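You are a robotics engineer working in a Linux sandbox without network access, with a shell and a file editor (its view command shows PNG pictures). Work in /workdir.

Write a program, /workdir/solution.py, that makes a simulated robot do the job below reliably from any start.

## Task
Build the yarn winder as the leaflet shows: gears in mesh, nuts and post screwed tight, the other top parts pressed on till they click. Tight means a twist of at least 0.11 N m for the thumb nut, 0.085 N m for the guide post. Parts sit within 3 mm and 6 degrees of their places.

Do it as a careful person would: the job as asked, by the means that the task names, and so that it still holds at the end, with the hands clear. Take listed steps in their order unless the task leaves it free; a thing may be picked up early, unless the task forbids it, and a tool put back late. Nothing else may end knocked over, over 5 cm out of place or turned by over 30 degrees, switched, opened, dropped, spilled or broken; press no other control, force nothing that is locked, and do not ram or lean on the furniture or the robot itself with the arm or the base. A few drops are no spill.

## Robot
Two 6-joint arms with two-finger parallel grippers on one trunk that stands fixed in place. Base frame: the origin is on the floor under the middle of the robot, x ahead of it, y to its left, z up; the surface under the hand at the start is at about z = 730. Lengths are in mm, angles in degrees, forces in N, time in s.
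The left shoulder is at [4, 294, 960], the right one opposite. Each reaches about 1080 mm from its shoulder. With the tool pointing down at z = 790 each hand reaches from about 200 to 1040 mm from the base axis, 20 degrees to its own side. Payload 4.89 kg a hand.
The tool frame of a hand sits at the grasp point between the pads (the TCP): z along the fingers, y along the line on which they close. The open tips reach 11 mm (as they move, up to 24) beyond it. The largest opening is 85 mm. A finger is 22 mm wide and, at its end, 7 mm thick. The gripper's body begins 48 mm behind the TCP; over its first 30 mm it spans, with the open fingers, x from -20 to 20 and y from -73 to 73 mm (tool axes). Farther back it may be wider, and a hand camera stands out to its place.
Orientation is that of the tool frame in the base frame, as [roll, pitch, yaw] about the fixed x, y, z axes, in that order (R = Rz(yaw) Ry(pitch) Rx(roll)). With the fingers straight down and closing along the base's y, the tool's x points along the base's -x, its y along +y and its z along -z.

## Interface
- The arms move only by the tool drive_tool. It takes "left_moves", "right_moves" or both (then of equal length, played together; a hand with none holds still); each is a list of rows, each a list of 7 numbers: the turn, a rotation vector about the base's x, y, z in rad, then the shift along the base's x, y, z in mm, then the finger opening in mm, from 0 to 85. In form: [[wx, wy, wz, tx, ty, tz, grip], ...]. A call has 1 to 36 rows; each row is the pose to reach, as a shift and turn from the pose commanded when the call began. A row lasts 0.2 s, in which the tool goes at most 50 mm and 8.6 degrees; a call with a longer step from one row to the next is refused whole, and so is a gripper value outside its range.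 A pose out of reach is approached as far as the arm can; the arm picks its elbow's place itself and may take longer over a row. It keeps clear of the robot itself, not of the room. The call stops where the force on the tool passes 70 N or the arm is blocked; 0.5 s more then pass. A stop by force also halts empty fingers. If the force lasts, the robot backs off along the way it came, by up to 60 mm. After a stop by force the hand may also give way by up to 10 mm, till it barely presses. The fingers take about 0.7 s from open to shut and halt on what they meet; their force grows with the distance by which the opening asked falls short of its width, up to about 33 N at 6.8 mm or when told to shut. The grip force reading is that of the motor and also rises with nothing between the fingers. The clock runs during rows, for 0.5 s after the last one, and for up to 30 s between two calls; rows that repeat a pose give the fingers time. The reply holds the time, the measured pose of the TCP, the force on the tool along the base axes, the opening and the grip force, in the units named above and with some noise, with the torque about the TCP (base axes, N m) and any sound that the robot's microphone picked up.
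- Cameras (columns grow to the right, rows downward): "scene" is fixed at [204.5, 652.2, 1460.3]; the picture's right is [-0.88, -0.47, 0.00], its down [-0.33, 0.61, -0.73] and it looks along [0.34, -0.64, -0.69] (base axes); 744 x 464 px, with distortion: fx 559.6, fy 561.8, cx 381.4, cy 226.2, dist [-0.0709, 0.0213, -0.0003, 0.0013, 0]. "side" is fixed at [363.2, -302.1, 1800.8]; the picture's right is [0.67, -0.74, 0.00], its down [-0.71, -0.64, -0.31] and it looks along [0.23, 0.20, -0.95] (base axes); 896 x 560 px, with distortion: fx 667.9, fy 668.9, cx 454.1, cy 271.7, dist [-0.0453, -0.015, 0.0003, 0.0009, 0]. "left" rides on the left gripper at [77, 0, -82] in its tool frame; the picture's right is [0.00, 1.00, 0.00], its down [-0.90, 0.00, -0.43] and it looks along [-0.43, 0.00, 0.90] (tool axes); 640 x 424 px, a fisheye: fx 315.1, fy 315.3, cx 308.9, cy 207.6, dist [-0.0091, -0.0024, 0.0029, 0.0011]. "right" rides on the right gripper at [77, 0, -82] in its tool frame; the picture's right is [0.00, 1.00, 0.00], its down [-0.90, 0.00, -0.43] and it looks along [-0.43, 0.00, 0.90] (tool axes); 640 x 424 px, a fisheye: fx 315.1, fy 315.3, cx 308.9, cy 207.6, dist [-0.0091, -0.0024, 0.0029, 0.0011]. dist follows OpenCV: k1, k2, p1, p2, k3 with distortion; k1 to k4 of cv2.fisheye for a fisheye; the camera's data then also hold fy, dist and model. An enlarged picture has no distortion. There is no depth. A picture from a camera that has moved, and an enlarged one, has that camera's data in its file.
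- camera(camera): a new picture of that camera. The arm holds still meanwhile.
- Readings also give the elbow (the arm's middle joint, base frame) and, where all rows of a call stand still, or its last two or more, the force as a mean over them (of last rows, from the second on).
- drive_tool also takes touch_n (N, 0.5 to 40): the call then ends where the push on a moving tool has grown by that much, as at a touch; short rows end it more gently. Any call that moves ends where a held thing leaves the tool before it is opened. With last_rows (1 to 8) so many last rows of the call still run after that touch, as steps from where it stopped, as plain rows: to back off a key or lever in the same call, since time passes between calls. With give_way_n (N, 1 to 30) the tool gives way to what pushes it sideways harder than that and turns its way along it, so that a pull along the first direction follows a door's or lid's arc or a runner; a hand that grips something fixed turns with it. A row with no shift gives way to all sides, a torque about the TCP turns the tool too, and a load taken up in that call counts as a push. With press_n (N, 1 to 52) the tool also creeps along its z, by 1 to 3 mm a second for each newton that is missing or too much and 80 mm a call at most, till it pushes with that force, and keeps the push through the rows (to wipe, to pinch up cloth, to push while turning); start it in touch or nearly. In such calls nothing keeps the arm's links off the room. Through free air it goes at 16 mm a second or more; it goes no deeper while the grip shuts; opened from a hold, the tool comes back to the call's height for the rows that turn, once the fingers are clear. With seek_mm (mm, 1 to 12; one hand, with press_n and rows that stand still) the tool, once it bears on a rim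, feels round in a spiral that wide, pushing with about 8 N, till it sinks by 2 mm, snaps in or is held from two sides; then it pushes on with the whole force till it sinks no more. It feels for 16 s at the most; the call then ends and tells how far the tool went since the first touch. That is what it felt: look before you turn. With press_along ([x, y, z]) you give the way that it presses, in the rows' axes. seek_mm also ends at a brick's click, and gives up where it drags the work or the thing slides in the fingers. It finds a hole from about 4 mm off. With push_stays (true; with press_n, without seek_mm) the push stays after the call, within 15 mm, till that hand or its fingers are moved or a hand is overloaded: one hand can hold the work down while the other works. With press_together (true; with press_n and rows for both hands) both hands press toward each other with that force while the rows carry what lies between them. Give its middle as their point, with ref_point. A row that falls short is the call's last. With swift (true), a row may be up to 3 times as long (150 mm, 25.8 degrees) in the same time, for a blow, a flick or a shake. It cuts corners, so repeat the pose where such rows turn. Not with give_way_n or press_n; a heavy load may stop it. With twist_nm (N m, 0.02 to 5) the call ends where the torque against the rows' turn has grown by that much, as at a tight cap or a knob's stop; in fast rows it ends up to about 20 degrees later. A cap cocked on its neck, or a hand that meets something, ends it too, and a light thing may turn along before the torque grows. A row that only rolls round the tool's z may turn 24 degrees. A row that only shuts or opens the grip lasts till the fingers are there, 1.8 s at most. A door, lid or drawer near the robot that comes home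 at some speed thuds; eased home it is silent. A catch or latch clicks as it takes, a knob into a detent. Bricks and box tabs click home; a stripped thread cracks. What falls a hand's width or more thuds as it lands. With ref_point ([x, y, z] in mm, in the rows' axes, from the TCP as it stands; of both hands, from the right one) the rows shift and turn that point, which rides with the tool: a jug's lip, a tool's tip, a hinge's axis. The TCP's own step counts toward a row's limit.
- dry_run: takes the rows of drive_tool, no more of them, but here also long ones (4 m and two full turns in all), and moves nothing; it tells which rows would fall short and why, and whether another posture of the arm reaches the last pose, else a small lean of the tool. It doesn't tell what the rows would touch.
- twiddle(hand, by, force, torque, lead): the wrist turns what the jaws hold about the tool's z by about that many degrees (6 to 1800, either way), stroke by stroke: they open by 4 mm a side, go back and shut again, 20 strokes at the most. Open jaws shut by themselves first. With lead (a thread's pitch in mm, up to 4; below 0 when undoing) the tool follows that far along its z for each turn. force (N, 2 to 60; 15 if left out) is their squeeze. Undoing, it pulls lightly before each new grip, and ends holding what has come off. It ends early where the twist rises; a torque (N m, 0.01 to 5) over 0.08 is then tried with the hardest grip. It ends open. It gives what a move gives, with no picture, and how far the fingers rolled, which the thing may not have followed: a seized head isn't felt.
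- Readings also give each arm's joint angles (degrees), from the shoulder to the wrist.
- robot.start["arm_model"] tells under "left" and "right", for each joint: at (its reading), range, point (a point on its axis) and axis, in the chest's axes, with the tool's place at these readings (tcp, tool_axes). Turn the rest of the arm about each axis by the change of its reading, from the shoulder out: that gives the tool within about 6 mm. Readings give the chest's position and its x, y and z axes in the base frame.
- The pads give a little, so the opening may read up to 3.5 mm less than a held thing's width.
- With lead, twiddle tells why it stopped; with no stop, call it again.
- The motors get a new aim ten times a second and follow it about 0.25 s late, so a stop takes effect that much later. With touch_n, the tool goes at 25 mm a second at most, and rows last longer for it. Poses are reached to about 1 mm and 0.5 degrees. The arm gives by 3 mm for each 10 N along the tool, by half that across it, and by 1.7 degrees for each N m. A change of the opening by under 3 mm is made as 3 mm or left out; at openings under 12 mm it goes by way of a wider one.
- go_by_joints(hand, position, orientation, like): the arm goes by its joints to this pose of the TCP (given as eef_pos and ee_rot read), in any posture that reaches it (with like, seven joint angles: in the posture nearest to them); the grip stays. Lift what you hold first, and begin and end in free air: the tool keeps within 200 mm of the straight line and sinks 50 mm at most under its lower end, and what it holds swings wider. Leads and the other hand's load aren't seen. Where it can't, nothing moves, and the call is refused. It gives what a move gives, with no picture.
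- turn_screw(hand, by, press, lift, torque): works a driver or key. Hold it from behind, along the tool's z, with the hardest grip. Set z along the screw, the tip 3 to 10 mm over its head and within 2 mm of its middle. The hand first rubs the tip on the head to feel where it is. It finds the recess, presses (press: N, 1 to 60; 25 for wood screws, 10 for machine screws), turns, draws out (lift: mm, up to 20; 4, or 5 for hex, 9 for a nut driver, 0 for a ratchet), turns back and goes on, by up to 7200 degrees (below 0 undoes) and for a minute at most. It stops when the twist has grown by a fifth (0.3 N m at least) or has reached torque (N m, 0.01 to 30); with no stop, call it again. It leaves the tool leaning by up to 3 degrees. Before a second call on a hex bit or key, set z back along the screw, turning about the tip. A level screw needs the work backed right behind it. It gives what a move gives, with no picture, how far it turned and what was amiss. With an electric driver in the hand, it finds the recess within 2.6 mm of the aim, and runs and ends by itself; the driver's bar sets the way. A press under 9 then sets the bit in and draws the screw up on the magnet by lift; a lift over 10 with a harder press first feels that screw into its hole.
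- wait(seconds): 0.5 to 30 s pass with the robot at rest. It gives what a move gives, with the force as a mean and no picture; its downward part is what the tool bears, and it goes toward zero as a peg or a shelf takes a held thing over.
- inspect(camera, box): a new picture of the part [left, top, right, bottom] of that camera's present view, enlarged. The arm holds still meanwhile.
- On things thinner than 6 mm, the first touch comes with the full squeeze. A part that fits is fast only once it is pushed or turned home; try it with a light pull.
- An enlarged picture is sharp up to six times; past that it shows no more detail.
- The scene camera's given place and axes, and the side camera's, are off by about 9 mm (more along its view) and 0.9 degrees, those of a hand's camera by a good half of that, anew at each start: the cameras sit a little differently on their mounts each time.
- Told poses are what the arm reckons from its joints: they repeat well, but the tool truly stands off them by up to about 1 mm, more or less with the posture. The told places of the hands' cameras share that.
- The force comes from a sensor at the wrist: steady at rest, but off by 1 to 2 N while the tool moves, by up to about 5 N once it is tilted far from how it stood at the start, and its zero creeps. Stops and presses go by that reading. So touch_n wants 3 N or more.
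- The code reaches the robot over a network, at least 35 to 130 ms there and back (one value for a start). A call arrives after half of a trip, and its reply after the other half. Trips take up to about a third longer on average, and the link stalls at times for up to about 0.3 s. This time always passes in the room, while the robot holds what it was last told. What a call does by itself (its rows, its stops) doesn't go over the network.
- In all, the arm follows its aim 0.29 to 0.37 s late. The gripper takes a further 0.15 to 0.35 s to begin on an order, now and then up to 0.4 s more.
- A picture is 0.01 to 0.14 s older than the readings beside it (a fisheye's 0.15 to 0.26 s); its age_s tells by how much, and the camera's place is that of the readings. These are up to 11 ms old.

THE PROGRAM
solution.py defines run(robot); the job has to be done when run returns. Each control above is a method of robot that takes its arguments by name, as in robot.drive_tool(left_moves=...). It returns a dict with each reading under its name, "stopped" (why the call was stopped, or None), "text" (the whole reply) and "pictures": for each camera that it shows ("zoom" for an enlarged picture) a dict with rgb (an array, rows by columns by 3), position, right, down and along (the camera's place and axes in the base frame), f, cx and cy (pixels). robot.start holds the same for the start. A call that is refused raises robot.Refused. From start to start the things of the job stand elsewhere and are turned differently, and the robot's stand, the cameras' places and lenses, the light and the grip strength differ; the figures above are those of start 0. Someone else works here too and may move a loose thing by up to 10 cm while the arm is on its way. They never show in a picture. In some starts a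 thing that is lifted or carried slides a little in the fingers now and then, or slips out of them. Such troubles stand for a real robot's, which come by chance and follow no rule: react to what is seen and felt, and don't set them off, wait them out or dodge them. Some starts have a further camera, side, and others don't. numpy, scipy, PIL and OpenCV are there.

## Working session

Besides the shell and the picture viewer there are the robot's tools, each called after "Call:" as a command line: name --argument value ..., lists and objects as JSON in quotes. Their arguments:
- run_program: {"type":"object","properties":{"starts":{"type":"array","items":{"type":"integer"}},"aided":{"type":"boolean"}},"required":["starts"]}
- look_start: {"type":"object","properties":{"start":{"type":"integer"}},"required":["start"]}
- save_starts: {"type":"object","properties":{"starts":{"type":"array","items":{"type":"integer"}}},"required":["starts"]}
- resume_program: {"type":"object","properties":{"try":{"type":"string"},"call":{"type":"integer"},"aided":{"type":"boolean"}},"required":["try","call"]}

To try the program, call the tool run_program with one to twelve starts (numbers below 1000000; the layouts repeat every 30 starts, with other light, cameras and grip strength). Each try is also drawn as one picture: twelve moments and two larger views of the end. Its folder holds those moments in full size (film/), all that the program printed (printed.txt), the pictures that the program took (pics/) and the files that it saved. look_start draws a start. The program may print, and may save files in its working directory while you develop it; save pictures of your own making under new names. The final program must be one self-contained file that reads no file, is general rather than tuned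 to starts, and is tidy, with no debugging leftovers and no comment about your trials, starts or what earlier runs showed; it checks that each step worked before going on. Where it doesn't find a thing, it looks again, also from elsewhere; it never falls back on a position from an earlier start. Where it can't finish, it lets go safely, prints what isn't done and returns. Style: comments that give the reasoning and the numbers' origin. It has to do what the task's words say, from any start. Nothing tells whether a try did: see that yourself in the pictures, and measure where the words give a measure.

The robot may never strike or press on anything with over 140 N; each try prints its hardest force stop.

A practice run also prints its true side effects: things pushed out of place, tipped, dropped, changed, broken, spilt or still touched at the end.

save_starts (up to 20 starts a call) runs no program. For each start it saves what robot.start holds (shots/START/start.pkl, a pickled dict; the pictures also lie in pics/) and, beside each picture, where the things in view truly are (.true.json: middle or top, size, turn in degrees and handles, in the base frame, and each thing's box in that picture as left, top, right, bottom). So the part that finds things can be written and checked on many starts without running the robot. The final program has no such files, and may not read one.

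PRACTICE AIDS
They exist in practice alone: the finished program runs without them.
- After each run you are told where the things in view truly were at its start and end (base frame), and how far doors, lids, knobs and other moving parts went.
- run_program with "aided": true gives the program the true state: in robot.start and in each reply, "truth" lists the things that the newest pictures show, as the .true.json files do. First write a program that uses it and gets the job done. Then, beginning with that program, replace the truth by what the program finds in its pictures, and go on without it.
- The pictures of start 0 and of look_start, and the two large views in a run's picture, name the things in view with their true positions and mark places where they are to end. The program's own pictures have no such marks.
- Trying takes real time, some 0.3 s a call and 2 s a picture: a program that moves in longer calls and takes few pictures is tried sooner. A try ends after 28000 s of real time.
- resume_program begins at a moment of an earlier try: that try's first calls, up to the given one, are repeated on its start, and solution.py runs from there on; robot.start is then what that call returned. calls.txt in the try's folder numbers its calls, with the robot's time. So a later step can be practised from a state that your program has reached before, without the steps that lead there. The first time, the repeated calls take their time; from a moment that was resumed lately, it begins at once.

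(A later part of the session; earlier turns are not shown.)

```bash
cd /workdir && cat dev/src/00_doc* dev/src/10_geom* dev/src/20_shapes*
```

```text
"""Builds the yarn winder as its leaflet shows.

1. Survey. Each hand's camera is calibrated on the four screws of the winder's base, which also
   gives the base's pose as that arm reckons it. Pictures from above then yield the table's edges,
   the leaflet's stand, the kit's parts and whatever else is in the way.
2. The leaflet's steps, in its order. A part is measured from close by, stood up on the table if it
   lies, gripped from above, measured again in the fingers and lowered onto its pin. It is then
   screwed till the wrist feels the twist, or pressed till it clicks, and a picture shows that it
   is down.
3. Setbacks. A part that has slipped or been moved is looked for again: nearby, all over the table
   and on the winder. If a step keeps failing, the hands let go and what isn't done is printed.

Only the shapes of the kit and of the robot are built in; every place comes from the pictures.
"""
import collections
import contextlib
import copy
import functools
import itertools

import cv2
import numpy as np
from scipy.ndimage import gaussian_filter, maximum_filter
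from scipy.optimize import least_squares
from scipy.spatial.distance import cdist
from scipy.spatial.transform import Rotation

# ---------------------------------------------------------------------------------------------
# Geometry. Lengths are in mm, angles in degrees, and all is in the robot's base frame.
# ---------------------------------------------------------------------------------------------
X, Y, Z = np.eye(3)
DOWN = np.diag([-1.0, 1.0, -1.0])       # tool axes with the fingers straight down


def spin(vector):
    """Rotation matrix of a rotation vector in rad."""
    return cv2.Rodrigues(np.asarray(vector, float))[0]


def turn(axis, degrees):
    return spin(np.radians(degrees) * np.asarray(axis, float))


def unit(v):
    return v / np.maximum(np.linalg.norm(v, axis=-1, keepdims=True), 1e-9)


def heading(v):
    return float(np.degrees(np.arctan2(v[1], v[0])))


def bearing(degrees):
    return np.array([np.cos(np.radians(degrees)), np.sin(np.radians(degrees)), 0.0])


def wrap(degrees, period=360.0):
    return (degrees + period / 2) % period - period / 2


def angle_between(a, b):
    return float(np.degrees(np.arctan2(np.linalg.norm(np.cross(a, b)), np.dot(a, b))))


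def swing(a, b):
    """Rotation vector of the shortest turn from direction a to direction b."""
    return unit(np.cross(a, b)) * np.radians(angle_between(a, b))


class Pose:
    """A frame: its origin p and its axes as the columns of R."""

    def __init__(self, p, R=None):
        self.p = np.array(p, float)
        self.R = np.eye(3) if R is None else R

    def __matmul__(self, other):
        if isinstance(other, Pose):
            return Pose(self.p + self.R @ other.p, self.R @ other.R)
        return self.p + np.asarray(other, float) @ self.R.T

    def __add__(self, shift):
        return Pose(self.p + shift, self.R)

    def inv(self):
        return Pose(-self.p @ self.R, self.R.T)

    def turned(self, R, about=None):
        """This frame turned by R (base axes) about a point, by default its own origin."""
        about = self.p if about is None else about
        return Pose(about + R @ (self.p - about), R @ self.R)

    def apart(self, other):
        return float(np.linalg.norm(self.p - other.p))

    def askew(self, other):
        """How differently two frames are turned: 0.1 for 4 degrees, 2 for a quarter turn, 2.8 for a half."""
        return float(np.linalg.norm(self.R - other.R))

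    @property
    def axis(self):
        return self.R[:, 2]


def block(pose, low, high, rounded=0.0):
    """The box from low to high in the frame `pose`, its upright edges rounded, as one row."""
    low, high = np.array(low, float), np.array(high, float)
    return np.r_[pose @ ((low + high) / 2), pose.R.ravel(), (high - low) / 2, rounded]


def column(pose, radius, low, high):
    return block(pose, [-radius, -radius, low], [radius, radius, high], radius)


def behind(points, eye, blocks, margin):
    """Which points the blocks, grown by the margin, hide from the eye."""
    hidden = np.zeros(points.shape[:-1], bool)
    for row in blocks:
        R, half = row[3:12].reshape(3, 3), row[12:15] + margin
        start, ray = (eye - row[:3]) @ R, (points - eye) @ R + 1e-9
        a, b = (-half - start) / ray, (half - start) / ray
        enter, leave = np.minimum(a, b).max(-1), np.maximum(a, b).min(-1)
        hidden |= (enter < leave) & (enter < 1) & (leave > 0)
    return hidden


# ---------------------------------------------------------------------------------------------
# The hand
# ---------------------------------------------------------------------------------------------
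# The camera's nominal frame in the tool frame (right, down, along), from the robot's data sheet.
CAMERA = Pose([77, 0, -82], turn(Y, -25.5) @ turn(Z, 90))


def fingertip(opening):
    """How far the tips reach beyond the TCP: they swing on 57 mm links, from 11 (open) to 24."""
    return np.sqrt(57 ** 2 - (opening / 2 - 6) ** 2) - 33.2


# ---------------------------------------------------------------------------------------------
# Shapes
# ---------------------------------------------------------------------------------------------
def circle(radius, height, spacing):
    """A curve, here and below: points about `spacing` apart, and the tangents at them."""
    a = np.linspace(0, 2 * np.pi, max(16, int(2 * np.pi * radius / spacing)), endpoint=False)
    out = np.stack([np.cos(a), np.sin(a), 0 * a], 1)
    return out * radius + height * Z, np.cross(Z, out)


def line(a, b, spacing):
    a, b = np.asarray(a, float), np.asarray(b, float)
    n = max(1, int(np.linalg.norm(b - a) / spacing))
    return a + (np.arange(n)[:, None] + 0.5) / n * (b - a), np.tile(unit(b - a), (n, 1))


def joined(curves):
    return np.vstack([c[0] for c in curves]), np.vstack([c[1] for c in curves])


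class Turned:
    """A solid of revolution about z, from z = 0 up; `profile` lists (radius, height) outside.

    `rims` are the circles that show as edges, `extra` any further curves."""
    period = 360        # the turn after which its look repeats; 360 stands for a round one

    def __init__(self, profile, rims, spacing=1.5, extra=()):
        self.radii, self.heights = np.array(profile, float).T
        self.height, self.radius = self.heights[-1], self.radii.max()
        self.middle = self.height / 2 * Z
        self.spacing = spacing
        self.fixed = joined([circle(r, h, spacing) for r, h in rims] + list(extra))

    def radius_at(self, height):
        return np.interp(height, self.heights + 1e-6 * np.arange(len(self.heights)), self.radii, 0, 0)

    def blocks(self, points, eye):
        """Whether the solid lies between each point and the eye (both in its own frame)."""
        path = points[:, None] + unit(eye - points)[:, None] * np.geomspace(0.4, 120, 36)[:, None]
        inside = np.hypot(path[..., 0], path[..., 1]) < self.radius_at(path[..., 2]) - 0.1
        return inside.any(1)

    def contour(self, eye):
        """Points and tangents of the edges that show from this place (in its own frame)."""
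        curves = [self.fixed]
        away, toward = np.hypot(eye[0], eye[1]), heading(eye)
        for r0, h0, r1, h1 in zip(self.radii, self.heights, self.radii[1:], self.heights[1:]):
            if h1 - h0 >= self.spacing and r0 > 0:
                # The two lines along which the eye's rays graze this cone.
                cosine = (r0 + (r1 - r0) * (eye[2] - h0) / (h1 - h0)) / max(away, 1e-6)
                for side in (-1, 1) if abs(cosine) < 1 else ():
                    out = bearing(toward + side * np.degrees(np.arccos(cosine)))
                    curves.append(line(r0 * out + h0 * Z, r1 * out + h1 * Z, self.spacing))
        points, tangents = joined(curves)
        seen = ~self.blocks(points, eye)
        return points[seen], tangents[seen]


def moved(curve, pose):
    return pose @ curve[0], curve[1] @ pose.R.T


class Gear(Turned):
    """A module-3 spur gear, 10 mm thick, with a tooth on its x axis and a hub on top."""

    def __init__(self, teeth, hub, rims, extra=()):
        self.period, pitch = 360 / teeth, 1.5 * teeth
        flank = np.array([[pitch - 4.5, 2.5, 10], [pitch - 0.1, 2.05, 10], [pitch + 2.3, 0.85, 10]])
        corners = np.vstack([flank * [1, -1, 1], flank[::-1]])
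        outline = np.vstack([corners @ turn(Z, 360 * k / teeth).T for k in range(teeth)])
        edges = [line(a, b, 1.5) for a, b in zip(outline, np.roll(outline, -1, 0))]
        super().__init__([(pitch - 4.6, 0), (pitch - 4.6, 10)] + hub, rims, extra=edges + list(extra))
        self.radius = pitch + 2.5

    def contour(self, eye):
        points, tangents = super().contour(eye)
        above = points[:, 2] > 9.9          # lower down the teeth break up the outline
        return points[above], tangents[above]


class Eye(Turned):
    """A cap with a ring of round wire on top; the ring is open along the x axis."""
    period = 180

    def __init__(self, profile, rims, height, ring, wire):
        super().__init__(profile, rims, 1.0)
        self.wire, self.core = wire, moved(circle(ring, 0, 0.8), Pose(height * Z, turn(Y, 90)))

    def contour(self, eye):
        core, tangents = self.core
        aside = self.wire * unit(np.cross(tangents, eye - core))
        wire, tangents = np.vstack([core + aside, core - aside]), np.vstack([tangents, tangents])
        seen = ~self.blocks(wire, eye)
        return joined([super().contour(eye), (wire[seen], tangents[seen])])


class Plate:
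    """Edges that are all taken to be in view: the flat things that the parts lie beside."""

    def __init__(self, curves):
        self.fixed, self.middle = joined(curves), np.zeros(3)

    def contour(self, _eye):
        return self.fixed


def polygon(corners, spacing):
    return [line(a, b, spacing) for a, b in zip(corners, np.roll(corners, -1, 0))]


class Kind:
    """A kind of part. Its frame has z along its bore, and z = 0 at the face that goes on first.

    colour: its log_colour less the table's.
    grip: width of the jaws and height of the fingertips on it for a hold from above.
    side: the height on it for a hold while it lies on its side.
    rest: tilt of its axis and height of its middle while it lies so.
    even: it is the same either way up."""

    def __init__(self, name, shape, colour, grip, side=None, rest=None, even=False, count=1):
        self.name, self.shape, self.colour, self.count = name, shape, np.array(colour), count
        self.grip, self.side, self.rest, self.even = grip, side, rest, even
        self.height, self.radius, self.period = shape.height, shape.radius, shape.period
        # A few stacked cylinders (radius, low, high) that enclose it.
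        self.bulk = []
        for low in np.arange(0, self.height):
            radius = self.radius if isinstance(shape, Gear) and low < 10 else shape.radius_at(low + 0.5)
            radius = max(radius, 9.3) if shape.radii[-1] == 0 else radius       # the eye's ring
            if self.bulk and abs(radius - self.bulk[-1][0]) < 4.2:
                self.bulk[-1] = max(radius, self.bulk[-1][0]), self.bulk[-1][1], low + 1
            else:
                self.bulk.append((radius, low, low + 1))
        self.surface = np.vstack([circle(radius, height, 9)[0] for radius, low, high in self.bulk
                                  for height in np.linspace(low, high, 2 + int((high - low) / 15))])

    def lies(self, pose):
        return bool(self.rest) and abs(pose.axis[2]) < 0.7


# The kit's measures were taken from calibrated close-ups of the parts, to about 0.1 mm.
CRANK = np.array([30.5, 0, 0])          # where the crank pin stands on the large gear
CRANK_PIN = Turned([(4, 10), (4, 28.3), (2.6, 30)], [(4, 10), (4, 28.3), (2.6, 30)], 0.7)
WHITE, BLACK = (0.28, 0.1, 0.03), (-0.8, 0.07, 0.08)
SPACER = Kind("spacer", Turned([(10.5, 0), (11, 0.5), (11, 9.5), (10.5, 10)],
                               [(11, 0.5), (11, 9.5), (4.3, 9.5), (4.85, 10), (4.3, 0.5)], 1.0),
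              WHITE, (22, 2), 5, (90, 11), even=True, count=3)
NUT = Kind("thumb nut", Turned([(8, 0), (8, 2.5), (12, 2.5), (12, 12.5), (11.5, 13)],
                               [(7.8, 0), (12, 2.8), (11.55, 13), (3.3, 12.4), (3.9, 13)], 1.0),
           (-0.22, 0.27, -0.61), (24, 7), 7.5, (90, 12), count=3)
COLLAR = Plate([circle(7.8, 13, 0.7)])          # shows on top of a nut that stands on its head
SMALL = Kind("small gear", Gear(12, [(12, 10), (12, 39.5), (11.5, 40), (8, 40), (8, 47.8), (6.3, 50)],
                                [(12, 10), (12, 39.5), (8, 47.8), (6.3, 50), (4.85, 50)]),
             (-0.72, -0.28, 0.46), (24, 21), 28, (107, 16.5))
MIDDLE = Kind("middle gear", Gear(18, [(13, 10), (13, 21.5), (12.5, 22)],
                                  [(13, 10), (13, 21.5), (4.3, 21.5), (4.85, 22)]), (-0.31, 0.35, -0.9), (26, 12.5))
LARGE = Kind("large gear", Gear(30, [(14, 10), (14, 21.5), (13.5, 22)],
                                [(14, 10), (14, 21.5), (4.3, 21.5), (4.85, 22)],
                                [moved(circle(r, h, 0.7), Pose(CRANK)) for r, h in ((2.6, 30), (4, 28.3))]),
             (-0.53, 0.9, 0.02), (28, 12.5))
PLATTER = Kind("platter", Turned([(41, 0), (41, 4), (17.9, 4), (17.9, 14.4), (16.3, 16)],
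                                 [(41, 0), (41, 4), (17.9, 4), (17.9, 14.4), (16.3, 16), (8.85, 16)], 2.0),
               BLACK, (35.8, 5.5))
POST = Kind("guide post", Turned([(10.5, 0), (11, 0.5), (11, 16), (9, 24), (9, 70.3), (8.3, 71), (4, 71),
                                  (4, 79), (2.4, 81)], [(11, 0.5), (11, 16), (8.9, 70.5), (2.4, 81)]),
            (-0.08, 0.27, -0.23), (18, 40), 42, (92.1, 10.1))
SPOOL = Kind("tension spool", Turned([(11.4, 0), (12, 0.6), (12, 6), (8, 11), (8, 19), (12, 24), (12, 29.4),
                                      (11.4, 30)],
                                     [(12, 0.6), (12, 6), (8, 11), (8, 19), (12, 24), (12, 29.4), (3.4, 0),
                                      (3.4, 30)], 1.0),
             (-0.54, -0.41, -0.24), (24, 3), 13.7, (90, 12), even=True)
EYE = Kind("guide eye", Eye([(8.5, 0), (9, 0.5), (9, 16.5), (7.5, 18), (0, 18), (0, 35)],
                            [(9, 0.5), (8.7, 17.0)], 25.5, 8, 1.5),
           BLACK, (18, 4), 6.8, (98, 8.4))       # gripped low, or the pads pinch the wider ring
HANDLE = Kind("crank handle", Turned([(8.5, 0), (9, 0.5), (9, 21.5), (11.6, 34), (11.6, 48), (7, 54)],
                                     [(9, 0.5), (9, 21.5), (7, 54)]),
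              (0.12, 0.2, -0.15), (23.2, 29), 39, (85.6, 11.0))
CONE = Kind("winding cone", Turned([(24.5, 0), (25, 1), (17.7, 83), (19.6, 86), (19.6, 88.5), (18.3, 90)],
                                   [(25, 0.5), (18.5, 0), (19.2, 89.3)], 2.5),
            WHITE, (39.2, 61), 55, (93.6, 22.3))
KINDS = [SPACER, NUT, SMALL, MIDDLE, LARGE, PLATTER, POST, SPOOL, EYE, HANDLE, CONE]

# The winder's base. Its frame lies on its top face amid the four screws, y along the row of axles.
BASE_THICK = 20.0
BASE_LOW, BASE_HIGH = np.array([-64.0, -122.0]), np.array([64.0, 175.0])
SCREWS = np.array([[x, y, 0] for x in (-53, 53) for y in (-111.55, 111.55)])
SCREW = Turned([(4.75, 0), (3.9, 1.2)], [(4.75, 0), (3.9, 1.2)], 0.6)
PINS = {"right axle": np.array([0, -58.6, 43.5]), "middle axle": np.array([0, 14.35, 43.5]),    # their tips
        "tall axle": np.array([0, 60.15, 77.8]), "front stud": np.array([-30, 148.55, 12.8]),
        "rear pin": np.array([35, 148.55, 23.0]), "crank pin": np.array([0, -89.1, 40.0])}
BASE = Plate(polygon(np.array([[-64, -122, 0], [64, -122, 0], [64, 175, 0], [-64, 175, 0]]), 4.0)
             + [moved(circle(4.75, 0, 1.2), Pose(s)) for s in SCREWS])

# The leaflet's stand: a board that leans back by 30 degrees, on a flat foot behind it. Its frame
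# lies on the table at the middle of the board's lower edge.
BOARD_WIDE, BOARD_LONG, FOOT_DEEP = 420.0, 303.0, 193.0
BOARD = Pose([0, 0, 3], turn(Y, 30))
LEAFLET = Plate([moved(c, BOARD) for c in polygon(
    np.array([[0, -1, 0], [0, 1, 0], [0, 1, 1], [0, -1, 1]]) * [1, BOARD_WIDE / 2, BOARD_LONG], 5.0)])
```

```bash
cd /workdir && cat dev/src/30_vision* dev/src/40_arm* dev/src/50_calib*
```

```text
# ---------------------------------------------------------------------------------------------
# Seeing: a known shape is placed so that its contour falls on the edges in a picture.
# ---------------------------------------------------------------------------------------------
def log_colour(rgb):
    """Brightness, redness and blueness as logarithms, so that light and colour cast only add."""
    r, g, b = np.moveaxis(np.log(np.asarray(rgb, np.float32) + 12), -1, 0)
    return np.stack([(r + g + b) / 3, r - g, b - g], -1)


def sample(image, uv):
    flat = uv.reshape(len(uv), -1, 2).astype(np.float32)
    out = cv2.remap(image, flat[..., 0], flat[..., 1], cv2.INTER_LINEAR,
                    borderMode=cv2.BORDER_REPLICATE)
    return out.reshape(uv.shape[:-1] + image.shape[2:])


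class View:
    """A picture of a hand's camera, with the tool's pose and opening when it was taken."""

    def __init__(self, picture, tool, mount, opening):
        self.pic, self.tool, self.opening = picture, tool, opening
        self.cam = tool @ mount
        self.fisheye = picture.get("model") == "fisheye"
        self.size = np.array(picture["rgb"].shape[1::-1])
        self.colour = log_colour(picture["rgb"])
        # Shadows change the brightness but hardly the hue, so hue counts double for edges.
        self.edges = self.colour * np.float32([1, 2, 2])

    def project(self, points):
        """Pixels of these points, by OpenCV's fisheye model or, in an enlarged picture, a pinhole's."""
        pic = self.pic
        local = (np.asarray(points, float) - self.cam.p) @ self.cam.R
        xy, depth = local[..., :2], local[..., 2:]
        if self.fisheye:
            angle = np.arctan2(np.linalg.norm(xy, axis=-1, keepdims=True), depth)
            xy = unit(xy) * angle * np.polyval([*pic["dist"][::-1], 1], angle ** 2)
        else:
            xy = xy / np.maximum(depth, 1.0)
        return xy * [pic["f"], pic.get("fy", pic["f"])] + [pic["cx"], pic["cy"]]

    def ray(self, uv):
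        """Directions in which these pixels look; the distortion is so slight that one step undoes it."""
        pic = self.pic
        xy = (np.asarray(uv, float) - [pic["cx"], pic["cy"]]) / [pic["f"], pic.get("fy", pic["f"])]
        radius = np.linalg.norm(xy, axis=-1, keepdims=True)
        angle = np.arctan(radius)
        if self.fisheye:
            angle = radius / np.polyval([*pic["dist"][::-1], 1], radius ** 2)
        return np.concatenate([unit(xy) * np.sin(angle), np.cos(angle)], -1) @ self.cam.R.T

    def on_plane(self, uv, height):
        """Where the rays of these pixels meet a level plane."""
        ray = self.ray(uv)
        return self.cam.p + ray * (height - self.cam.p[2]) / np.minimum(ray[..., 2:], -1e-3)

    def px_per_mm(self, point):
        side = unit(np.cross(point - self.cam.p, self.cam.R[:, 1]))
        return float(np.linalg.norm(self.project(point + side) - self.project(point)))

    def shows(self, points, margin=1.0):
        """Which points are inside the picture and not behind the hand's own fingers."""
        uv = self.project(points)
        inside = ((uv > 3) & (uv < self.size - 4)).all(-1)
        inside &= unit(points - self.cam.p) @ self.cam.axis > 0.5   # the image circle ends at 60 degrees
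        tip, half = fingertip(self.opening), self.opening / 2
        hand = [block(self.tool, [-20, -45, -103], [20, 45, -48])]
        for pose in (self.tool, self.tool @ Pose([0, 0, 0], turn(Z, 180))):
            hand += [block(pose, [-11, half, tip - 45], [11, half + 13, tip]),
                     block(pose, [-20, half, -100], [20, half + 38, tip - 42])]
        return inside & ~behind(points, self.cam.p, hand, margin)

    def contour(self, shape, pose, hidden=()):
        """The shape's contour clear of the `hidden` blocks: its points, their pixels and normals."""
        points, tangents = shape.contour(pose.inv() @ self.cam.p)
        world = pose @ points
        keep = self.shows(world) & ~behind(world, self.cam.p, hidden, 0.0)
        uv = self.project(world[keep])
        along = unit(self.project(world[keep] + 0.05 * tangents[keep] @ pose.R.T) - uv)
        return points[keep], uv, along[:, ::-1] * [1, -1]


EDGE = 0.03         # a step in log colour per pixel that counts as half an edge; grain is far less


def search(view, shape, poses, reach, grain=1.0, hidden=()):
    """Slide each pose up to `reach` over its level plane; gives (score, pose), best first.

    The score is the share of the contour that has edges: about 0.6 for a thing in plain view, under
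    0.15 for bare table. `grain` is the pixel size in mm to which the picture is reduced for this."""
    scale = view.px_per_mm(poses[0].p)
    shrink = min(1.0, 1 / (scale * grain))
    image = cv2.resize(view.edges, None, fx=shrink, fy=shrink, interpolation=cv2.INTER_AREA)
    image = cv2.GaussianBlur(image, (0, 0), 0.7)
    n = int(np.ceil(reach * scale * shrink))
    outlines = [view.contour(shape, pose, hidden)[1:] for pose in poses]
    pixels = [np.rint((uv + 0.5) * shrink - 0.5).astype(int) for uv, _ in outlines]
    if min(len(px) for px in pixels) < 12:
        return [(0.0, poses[0])]
    low, high = np.vstack(pixels).min(0) - n, np.vstack(pixels).max(0) + n + 1
    image = np.pad(image, ((n + 2, n + 2), (n + 2, n + 2), (0, 0)), "edge")
    gy, gx = np.gradient(image[low[1] + n + 2:high[1] + n + 2, low[0] + n + 2:high[0] + n + 2],
                         axis=(0, 1))
    across = np.array([np.linalg.norm(gx * np.cos(a) + gy * np.sin(a), axis=-1)
                       for a in np.arange(12) * np.pi / 12])
    # An edge counts for the direction that it has, and not for the one across it.
    maps = np.maximum(across - np.roll(across, 6, 0), 0) / (across.max(0) + 2 * EDGE)
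    found = []
    for pose, px, (_, normal) in zip(poses, pixels, outlines):
        kinds = np.rint(np.arctan2(normal[:, 1], normal[:, 0]) * 12 / np.pi).astype(int) % 12
        total = sum(maps[k, v - n:v + n + 1, u - n:u + n + 1] for k, (u, v) in zip(kinds, px - low))
        dv, du = np.unravel_index(total.argmax(), total.shape)
        middle = pose @ shape.middle
        seen = view.on_plane(view.project(middle) + np.array([du - n, dv - n]) / shrink, middle[2])
        found.append((float(total.max()) / len(px), pose + (seen - middle)))
    return sorted(found, key=lambda item: -item[0])


def refine(view, shape, pose, freedom, reach=1.5, hidden=()):
    """Least-squares fit of a nearly right pose; gives it and the share of contour that has edges.

    Each row of `freedom` is a motion (shift in mm, turn in rad about the shape's middle) by
    which the pose is uncertain."""
    freedom = np.asarray(freedom, float)
    start, middle = pose, pose @ shape.middle

    def posed(amounts):
        motion = amounts @ freedom
        return start.turned(spin(motion[3:]), middle) + motion[:3]

    scale = view.px_per_mm(middle)
    image = cv2.GaussianBlur(view.edges, (0, 0), 0.8)
    amounts, support = np.zeros(len(freedom)), 0.0
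    finest = max(1.0, 0.15 * scale)
    for width in np.geomspace(max(reach * scale, 1.5 * finest), finest, 6):
        pose = posed(amounts)
        points, uv, normal = view.contour(shape, pose, hidden)
        if len(points) < 12:
            return start, 0.0
        steps = np.arange(-np.ceil(2 * width) - 2, np.ceil(2 * width) + 2.1, 0.5)
        along = normal[:, None, None, ::-1] * [1, -1] * np.linspace(-2, 2, 5)[:, None]
        strip = sample(image, uv[:, None, None] + normal[:, None, None] * steps[:, None, None] + along)
        strip = strip.mean(2)
        slope = np.linalg.norm(strip[:, 2:] - strip[:, :-2], axis=-1)
        before, here, after = slope[:, :-2], slope[:, 1:-1], slope[:, 2:]
        offset = steps[2:-2] + 0.25 * (before - after) / np.minimum(before - 2 * here + after, -1e-6)
        # Every edge near a contour point pulls on it, by its strength and nearness.
        strength = ((here > before) & (here >= after)) * here ** 2 / (here ** 2 + EDGE ** 2)
        rates = np.stack([((view.project(posed(amounts + 0.01 * e) @ points) - uv) * normal).sum(1)
                          for e in np.eye(len(freedom))], 1) * 100
        # The errors of neighbouring points go together: a contour is worth about ten measurements.
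        change, prior = np.zeros(len(freedom)), len(points) / 10 * max(0.15 * scale, 0.3, width / 3) ** 2
        for _ in range(8):
            near = np.exp(-np.minimum(((offset - (rates @ change)[:, None]) / width) ** 2, 50))
            weight = strength * near
            pull = (weight * np.where(strength > 0, offset, 0)).sum(1)
            change = np.linalg.solve(rates.T @ (rates * weight.sum(1)[:, None]) + prior * np.eye(len(change)),
                                     rates.T @ pull - prior * amounts)
        amounts = amounts + change
        support = float(weight.max(1).mean())
    return posed(amounts), support


def motions(shifts=(), turns=()):
    """Rows for refine: shifts as vectors in mm, turns as vectors in degrees."""
    return [[*s, 0, 0, 0] for s in shifts] + [[0, 0, 0, *np.radians(t)] for t in turns]


# ---------------------------------------------------------------------------------------------
# Reach and clearance
# ---------------------------------------------------------------------------------------------
# Link lengths as robot.start["arm_model"] gives them; the left arm mirrors the right one.
SHOULDER, UPPER_ARM, FOREARM, OFFSET, WRIST, HAND = np.array([60.0, 420, 960]), 425, 392, 134, 100, 242
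PARK = np.array([380.0, 400, 1080])     # the left hand waits high up before its own shoulder


def robot_body(side):
    """Blocks for the deck that bears the arms, and for the other arm's shoulder and hand while it waits.

    They are 10 to 20 mm larger than the room that dry_run tells an arm to keep out of."""
    return [block(Pose([0, 0, 0]), [-600, -700, 0], [180, 700, 810]),
            block(Pose([0, -side * 360, 0]), [-200, -155, 0], [200, 155, 1500], 90),
            column(Pose(PARK * [1, -side, 1]), 110, -30, 500)]


def posture(side, tool):
    """Roll of the last joint, and balls (x, y, z, radius) that cover the arm, for a tool pose.

    None where a joint would be near its limit or the arm near a stretched or flat posture."""
    origin = SHOULDER * [1, side, 1]
    wrist = tool.p - HAND * tool.axis - origin
    if np.hypot(*wrist[:2]) < 200:
        return None
    out = bearing(heading(wrist) + side * np.degrees(np.arcsin(OFFSET / np.hypot(*wrist[:2]))))
    across = np.array([-out[1], out[0], 0])
    link = unit(np.cross(tool.axis, across))
    knuckle = wrist - WRIST * link
    r, h = knuckle @ out, knuckle[2]
    bend = np.arccos(np.clip((r * r + h * h - UPPER_ARM ** 2 - FOREARM ** 2) / (2 * UPPER_ARM * FOREARM), -1, 1))
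    lift = np.arctan2(r, h) - np.arctan2(FOREARM * np.sin(bend), UPPER_ARM + FOREARM * np.cos(bend))
    roll = np.degrees(np.arctan2(np.cross(link, tool.R[:, 0]) @ tool.axis, -link @ tool.R[:, 0]))
    if not 14 < np.degrees(bend) < 152 or abs(tool.axis @ across) > 0.9 or abs(roll) > 170:
        return None
    elbow = UPPER_ARM * (np.sin(lift) * out + np.cos(lift) * Z)
    end = r * out + h * Z
    # Each link's ends, its radius as it shows in the robot's pictures, and the number of balls.
    links = [(wrist + 60 * tool.axis, wrist - 20 * tool.axis, 42, 3), (wrist, knuckle - 20 * link, 43, 4),
             (knuckle, end + side * 15 * across, 46, 5), (end, elbow, 48, 9), (elbow, elbow, 70, 1)]
    return roll, np.vstack([np.c_[origin + np.linspace(a, b, n), np.full(n, radius)]
                            for a, b, radius, n in links])


@functools.lru_cache
def hand_balls(opening):
    """Balls that cover the gripper and its camera, in the tool frame; the tips as bare points.

    The sizes of fingers and body are the data sheet's, the rest is as the hand's pictures show it."""
    tip, half = fingertip(opening), opening / 2
    balls = []
    for side in (-1, 1):
        for x in (-11, -5.5, 0, 5.5, 11):
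            for back, thick in ((0, 7), (6, 13), (14, 13), (22, 13), (30, 13), (38, 13)):
                balls += [(x, side * (half + out), tip - back, 0) for out in (0, thick)]
        # The linkage: from the finger's root out to its knee, and on to the knuckle by the palm.
        root, knee = np.array([half + 8, tip - 42]), np.array([half + 25, tip - 48])
        knuckle = np.array([55 + half / 5, -64 - half / 2])
        for y, z in np.vstack([np.linspace(root, knee, 3), np.linspace(knee, knuckle, 6)[1:]]):
            balls += [(x, side * y, z, 8) for x in (-10, 10)]
        balls += [(0, side * 10, -66, 20), (0, side * 22, -82, 22)]
    balls += [(0, 0, z, 40) for z in (-120, -145, -170)]
    balls += [(-43, 0, -102, 27), (52, 0, -114, 13), (81, 0, -100, 23)]
    return np.array(balls, float)


def placed(pose, balls):
    return np.c_[pose @ balls[:, :3], balls[:, 3]]


def distances(balls, blocks):
    """How far each ball is from the nearest block."""
    if not len(blocks):
        return np.full(len(balls), 1e6)
    blocks = np.asarray(blocks)
    local = np.einsum("kbi,kij->kbj", balls[:, :3] - blocks[:, None, :3], blocks[:, 3:12].reshape(-1, 3, 3))
    over = np.abs(local) - blocks[:, None, 12:15]
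    rounded = blocks[:, 15:]
    x, y, z = over[..., 0] + rounded, over[..., 1] + rounded, over[..., 2]
    flat = np.hypot(np.maximum(x, 0), np.maximum(y, 0)) + np.minimum(np.maximum(x, y), 0) - rounded
    gap = np.hypot(np.maximum(flat, 0), np.maximum(z, 0)) + np.minimum(np.maximum(flat, z), 0)
    return gap.min(0) - balls[:, 3]


def clearance(balls, blocks):
    return float(distances(balls, blocks).min())


def lean_and_yaw(R):
    lean = swing(-Z, R[:, 2])
    return lean, heading((spin(-lean) @ R @ DOWN)[:, 0])


def upright(R):
    """The same tool axes without their lean."""
    return turn(Z, lean_and_yaw(R)[1]) @ DOWN


def glide(side, start, end, shift, degrees):
    """Poses on the straight way between two, at most so far apart, without the first.

    The wrist can't turn endlessly, so the yaw goes the way round that its last joint allows."""
    (lean0, yaw0), (lean1, yaw1) = lean_and_yaw(start.R), lean_and_yaw(end.R)
    yaw = wrap(yaw1 - yaw0)
    ends = posture(side, start), posture(side, end)
    if all(ends):
        yaw += 360 * round((ends[1][0] - ends[0][0] - yaw) / 360)
    n = int(np.ceil(max(1, start.apart(end) / shift,
                        (abs(yaw) + np.degrees(np.linalg.norm(lean1 - lean0))) / degrees)))
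    return [Pose(start.p + t * (end.p - start.p),
                 spin(lean0 + t * (lean1 - lean0)) @ turn(Z, yaw0 + t * yaw) @ DOWN)
            for t in np.arange(1, n + 1) / n]


# ---------------------------------------------------------------------------------------------
# An arm
# ---------------------------------------------------------------------------------------------
class Setback(Exception):
    """A step went wrong in a way that another attempt may mend."""


class Failure(Exception):
    """The job can't be finished."""


class Arm:
    def __init__(self, robot, name):
        self.robot, self.name, self.side = robot, name, 1 if name == "left" else -1
        self.mount = CAMERA         # where its camera truly sits, once calibrated
        self.base = None            # the winder's base as this arm reckons it
        self.park = Pose(PARK * [1, self.side, 1], DOWN)
        self.asked = 85.0           # the opening last asked for
        self.held = None            # the Thing in its jaws,
        self.hold = None            # that thing's pose in the tool frame, and
        self.width = 0.0            # the opening read as they had shut on it
        self.sounds = []
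        self.read(robot.start)

    def read(self, reply):
        self.reply = reply
        self.sounds += [reply["heard"]] if reply.get("heard") else []
        angles = reply[self.name + "_ee_rot"]
        self.tool = Pose(reply[self.name + "_eef_pos"],
                         Rotation.from_euler("xyz", angles, degrees=True).as_matrix())
        self.opening = float(np.clip(reply[self.name + "_gripper_width"], 0, 85))
        return reply

    def call(self, control, **arguments):
        try:
            return getattr(self.robot, control)(**arguments)
        except self.robot.Refused as refusal:
            raise Setback(f"{control} was refused: {refusal}") from None

    @property
    def table(self):
        return self.base.p[2] - BASE_THICK

    @property
    def force(self):
        return np.array(self.reply[self.name + "_wrist_force"])

    @property
    def emptied(self):
        """Whether the jaws have shut on since they took a part, by more than the pads give."""
        return self.width - self.opening > 4

    def height_over(self, goal):
        """How much higher than this pose the held part is."""
        return (self.tool @ self.hold).p[2] - goal.p[2]

    def drive(self, poses, **options):
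        """One call through these poses, which count from where the tool is measured to be."""
        rows = [[*Rotation.from_matrix(pose.R @ self.tool.R.T).as_rotvec(), *(pose.p - self.tool.p),
                 self.asked] for pose in poses]
        return self.read(self.call("drive_tool", **{self.name + "_moves": np.round(rows, 5).tolist()}, **options))

    def move(self, *goals, step=45.0, settle=1, **options):
        """Go through the goals on straight lines; gives why it was stopped, or None.

        Rows stay under the robot's limit of 50 mm and 8.6 degrees; `settle` more let the arm catch up."""
        poses = []
        for start, end in zip((self.tool, *goals), goals):
            poses += glide(self.side, start, end, step, 8.0)
        poses += poses[-1:] * settle
        # A call's turn must stay under half a circle to be written as one rotation vector.
        for first in range(0, len(poses), 20):
            part = poses[max(first - 1, 0):first + 20]
            if self.drive(part, **options)["stopped"]:
                break
            # The robot keeps clear of itself without a word. Letting off a 40 N push takes up 12 mm.
            if self.tool.apart(part[-1]) > 20 or self.tool.askew(part[-1]) > 0.15:
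                raise Setback(f"the {self.name} arm falls short of a pose")
        if not self.held and "left the tool" in (self.reply["stopped"] or ""):
            # What the fingertips only pressed on counts as held, too.
            return self.move(goals[-1], step=step, settle=settle, **options)
        return self.reply["stopped"]

    def jaws(self, opening):
        self.asked = float(np.clip(opening, 0, 85))
        return self.drive([self.tool] * 2)

    def shut_on(self, width):
        """Grip something this wide as hard as the jaws can; gives whether it is between them.

        The full force takes an order 6.8 mm under the width, and the pads give by up to 3.5 mm."""
        self.jaws(width - 9)
        self.width = self.opening
        return -4.5 < self.opening - width < 2

    def look(self, point=None, radius=None):
        """A whole picture, or one enlarged round a point so that it shows that radius."""
        if point is None:
            picture = self.call("camera", camera=self.name)["pictures"][self.name]
        else:
            lens = View(self.robot.start["pictures"][self.name], self.tool, self.mount, self.opening)
            half = np.clip(radius * lens.px_per_mm(point), 40, lens.size[1] / 2 - 1)
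            centre = np.clip(lens.project(point), half, lens.size - 1 - half)
            box = [int(v) for v in (*(centre - half), *(centre + half))]
            picture = self.call("inspect", camera=self.name, box=box)["pictures"]["zoom"]
        # The picture's axes come with more digits than the tool's angles do.
        axes = Rotation.from_matrix(np.column_stack([picture[k] for k in ("right", "down", "along")]))
        return View(picture, Pose(self.tool.p, axes.as_matrix() @ CAMERA.R.T), self.mount, self.opening)


def aimed(point, distance, yaw, pitch=0.0):
    """The tool pose from which the camera has this point in the middle of its picture.

    At pitch 0 the fingers point down; at 25.5 degrees the camera does."""
    R = turn(Z, yaw) @ turn(Y, pitch) @ DOWN
    return Pose(point - R @ (CAMERA.p + distance * CAMERA.axis), R)


# ---------------------------------------------------------------------------------------------
# The base, and the calibration of a hand's camera on it
# ---------------------------------------------------------------------------------------------
TABLE = 730.0       # about; each arm measures it by the base


def top_view(view, height, reach=420, grain=2.0):
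    """The picture laid onto a level plane: its points, their colours, and which ones it shows."""
    steps = np.arange(-reach, reach, grain)
    centre = view.cam.p + 100 * unit(view.cam.axis * [1, 1, 0])
    x, y = np.meshgrid(centre[0] + steps, centre[1] + steps, indexing="ij")
    points = np.stack([x, y, np.full_like(x, height)], -1)
    return points, sample(view.colour, view.project(points)), view.shows(points, 2)


def clipped(colour):
    """Where the picture's green has reached its ceiling, so that the table's hue is lost."""
    return colour[..., 0] - (colour[..., 1] + colour[..., 2]) / 3 > log_colour([246] * 3)[0]


def table_colour(colour):
    """The table is the one wide green thing: take the middle of the greener half of a view."""
    green = -colour[:, 1] - colour[:, 2]
    calm = (np.abs(colour[:, 1] - colour[:, 2]) < 0.3) & ~clipped(colour)
    calm |= calm.sum() < len(calm) / 20
    return np.median(colour[calm & (green >= np.percentile(green[calm], 50))], axis=0)


def find_base(view):
    """The base's pose from one whole picture, or None: a brown oblong with its four screws."""
    points, colour, seen = top_view(view, TABLE + BASE_THICK)
    hue = colour - table_colour(colour[seen])
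    brown = seen & (hue[..., 1] > 0.2) & (hue[..., 1] < 0.9) & (hue[..., 0] < -0.2) & (hue[..., 2] > -0.4)
    brown = cv2.morphologyEx(brown.astype(np.uint8), cv2.MORPH_CLOSE, np.ones((3, 3)))
    # The share of brown under a window of the base's size, in cells of 2 mm; thin things don't count.
    cover = cv2.blur(cv2.morphologyEx(brown, cv2.MORPH_OPEN, np.ones((9, 9))).astype(np.float32), (151, 67))
    if cover.max() < 0.5:
        return None
    middle = points[cover > cover.max() - 0.02].mean(0)
    offset = np.r_[(BASE_LOW + BASE_HIGH) / 2, 0]
    poses = [Pose(middle - turn(Z, yaw) @ offset, turn(Z, yaw)) for yaw in np.arange(-12, 12.1, 1.0)]
    score, pose = search(view, BASE, poses, 30, 2.0)[0]
    return pose if score > 0.2 else None


def solve_mount(views, base):
    """The camera's true mount and the base's pose that best explain the screws in all views.

    Gives them with the scatter that is left, in mm, and the number of screws that were used."""
    def unpack(v):
        return CAMERA @ Pose(v[:3], spin(v[3:6])), Pose(v[6:9], spin(v[9] * Z))

    def misses(v):
        mount, base = unpack(v)
        out = []
        for view, screws, pixels, scale in sightings:
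            view.cam = view.tool @ mount
            out.append((view.project(base @ screws) - pixels).ravel() / scale)
        # The data sheet's spread for the mount, 5 mm and half a degree, keeps it in bounds.
        return np.concatenate(out + [v[:3] * 0.2 / 5, v[3:6] * 0.2 / 0.01])

    values = np.r_[np.zeros(6), base.p, np.radians(heading(base.R[:, 0]))]
    for rough in (True, False):
        mount, base = unpack(values)
        sightings = []
        for view in views:
            view.cam = view.tool @ mount
            guess = base
            if rough:
                # An uncalibrated camera sees the base shifted, turned and at a wrong distance.
                along = unit(base.p - view.cam.p)
                guesses = [search(view, BASE, [Pose(base.p + d * along, turn(Z, a) @ base.R)
                                               for a in (-1, 0, 1)], 25, 1.5)[0] for d in (-8, 0, 8)]
                guess = max(guesses, key=lambda item: item[0])[1]
                guess = refine(view, BASE, guess, motions(5 * np.eye(3), np.eye(3)), 2.5)[0]
            found = []
            for screw in SCREWS[view.shows(guess @ SCREWS, 6)]:
                pose = search(view, SCREW, [Pose(guess @ screw)], 2.5 if rough else 1.5, 0.6)[0][1]
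                pose, support = refine(view, SCREW, pose, motions([5 * X, 5 * Y]), 0.6)
                if support > 0.3:
                    found.append((screw, view.project(pose.p)))
            if found:
                sightings.append((view, *map(np.array, zip(*found)), view.px_per_mm(base.p)))
        if not sightings:
            return mount, base, np.inf, 0
        fit = least_squares(misses, values, x_scale=[1, 1, 1, 0.01, 0.01, 0.01, 1, 1, 1, 0.01],
                            loss="cauchy", f_scale=1.0 if rough else 0.3)
        values = fit.x
    left = np.abs(fit.fun[:-6])
    return (*unpack(values), float(1.48 * np.median(left)), int((left < 0.8).sum() // 2))


# Yaw, pitch, distance and sideways shift of the calibrating views: turns about two axes tell the
# camera's place, near and far its tilt, and the shifts its roll from the base's yaw.
CALIBRATION = [(0, 20, 380, 110), (0, 10, 330, -110), (0, 0, 255, 0), (80, 18, 300, 30), (110, 0, 280, -30),
               (0, -18, 290, 0), (-110, 0, 280, 30), (-80, 18, 300, -30)]
```

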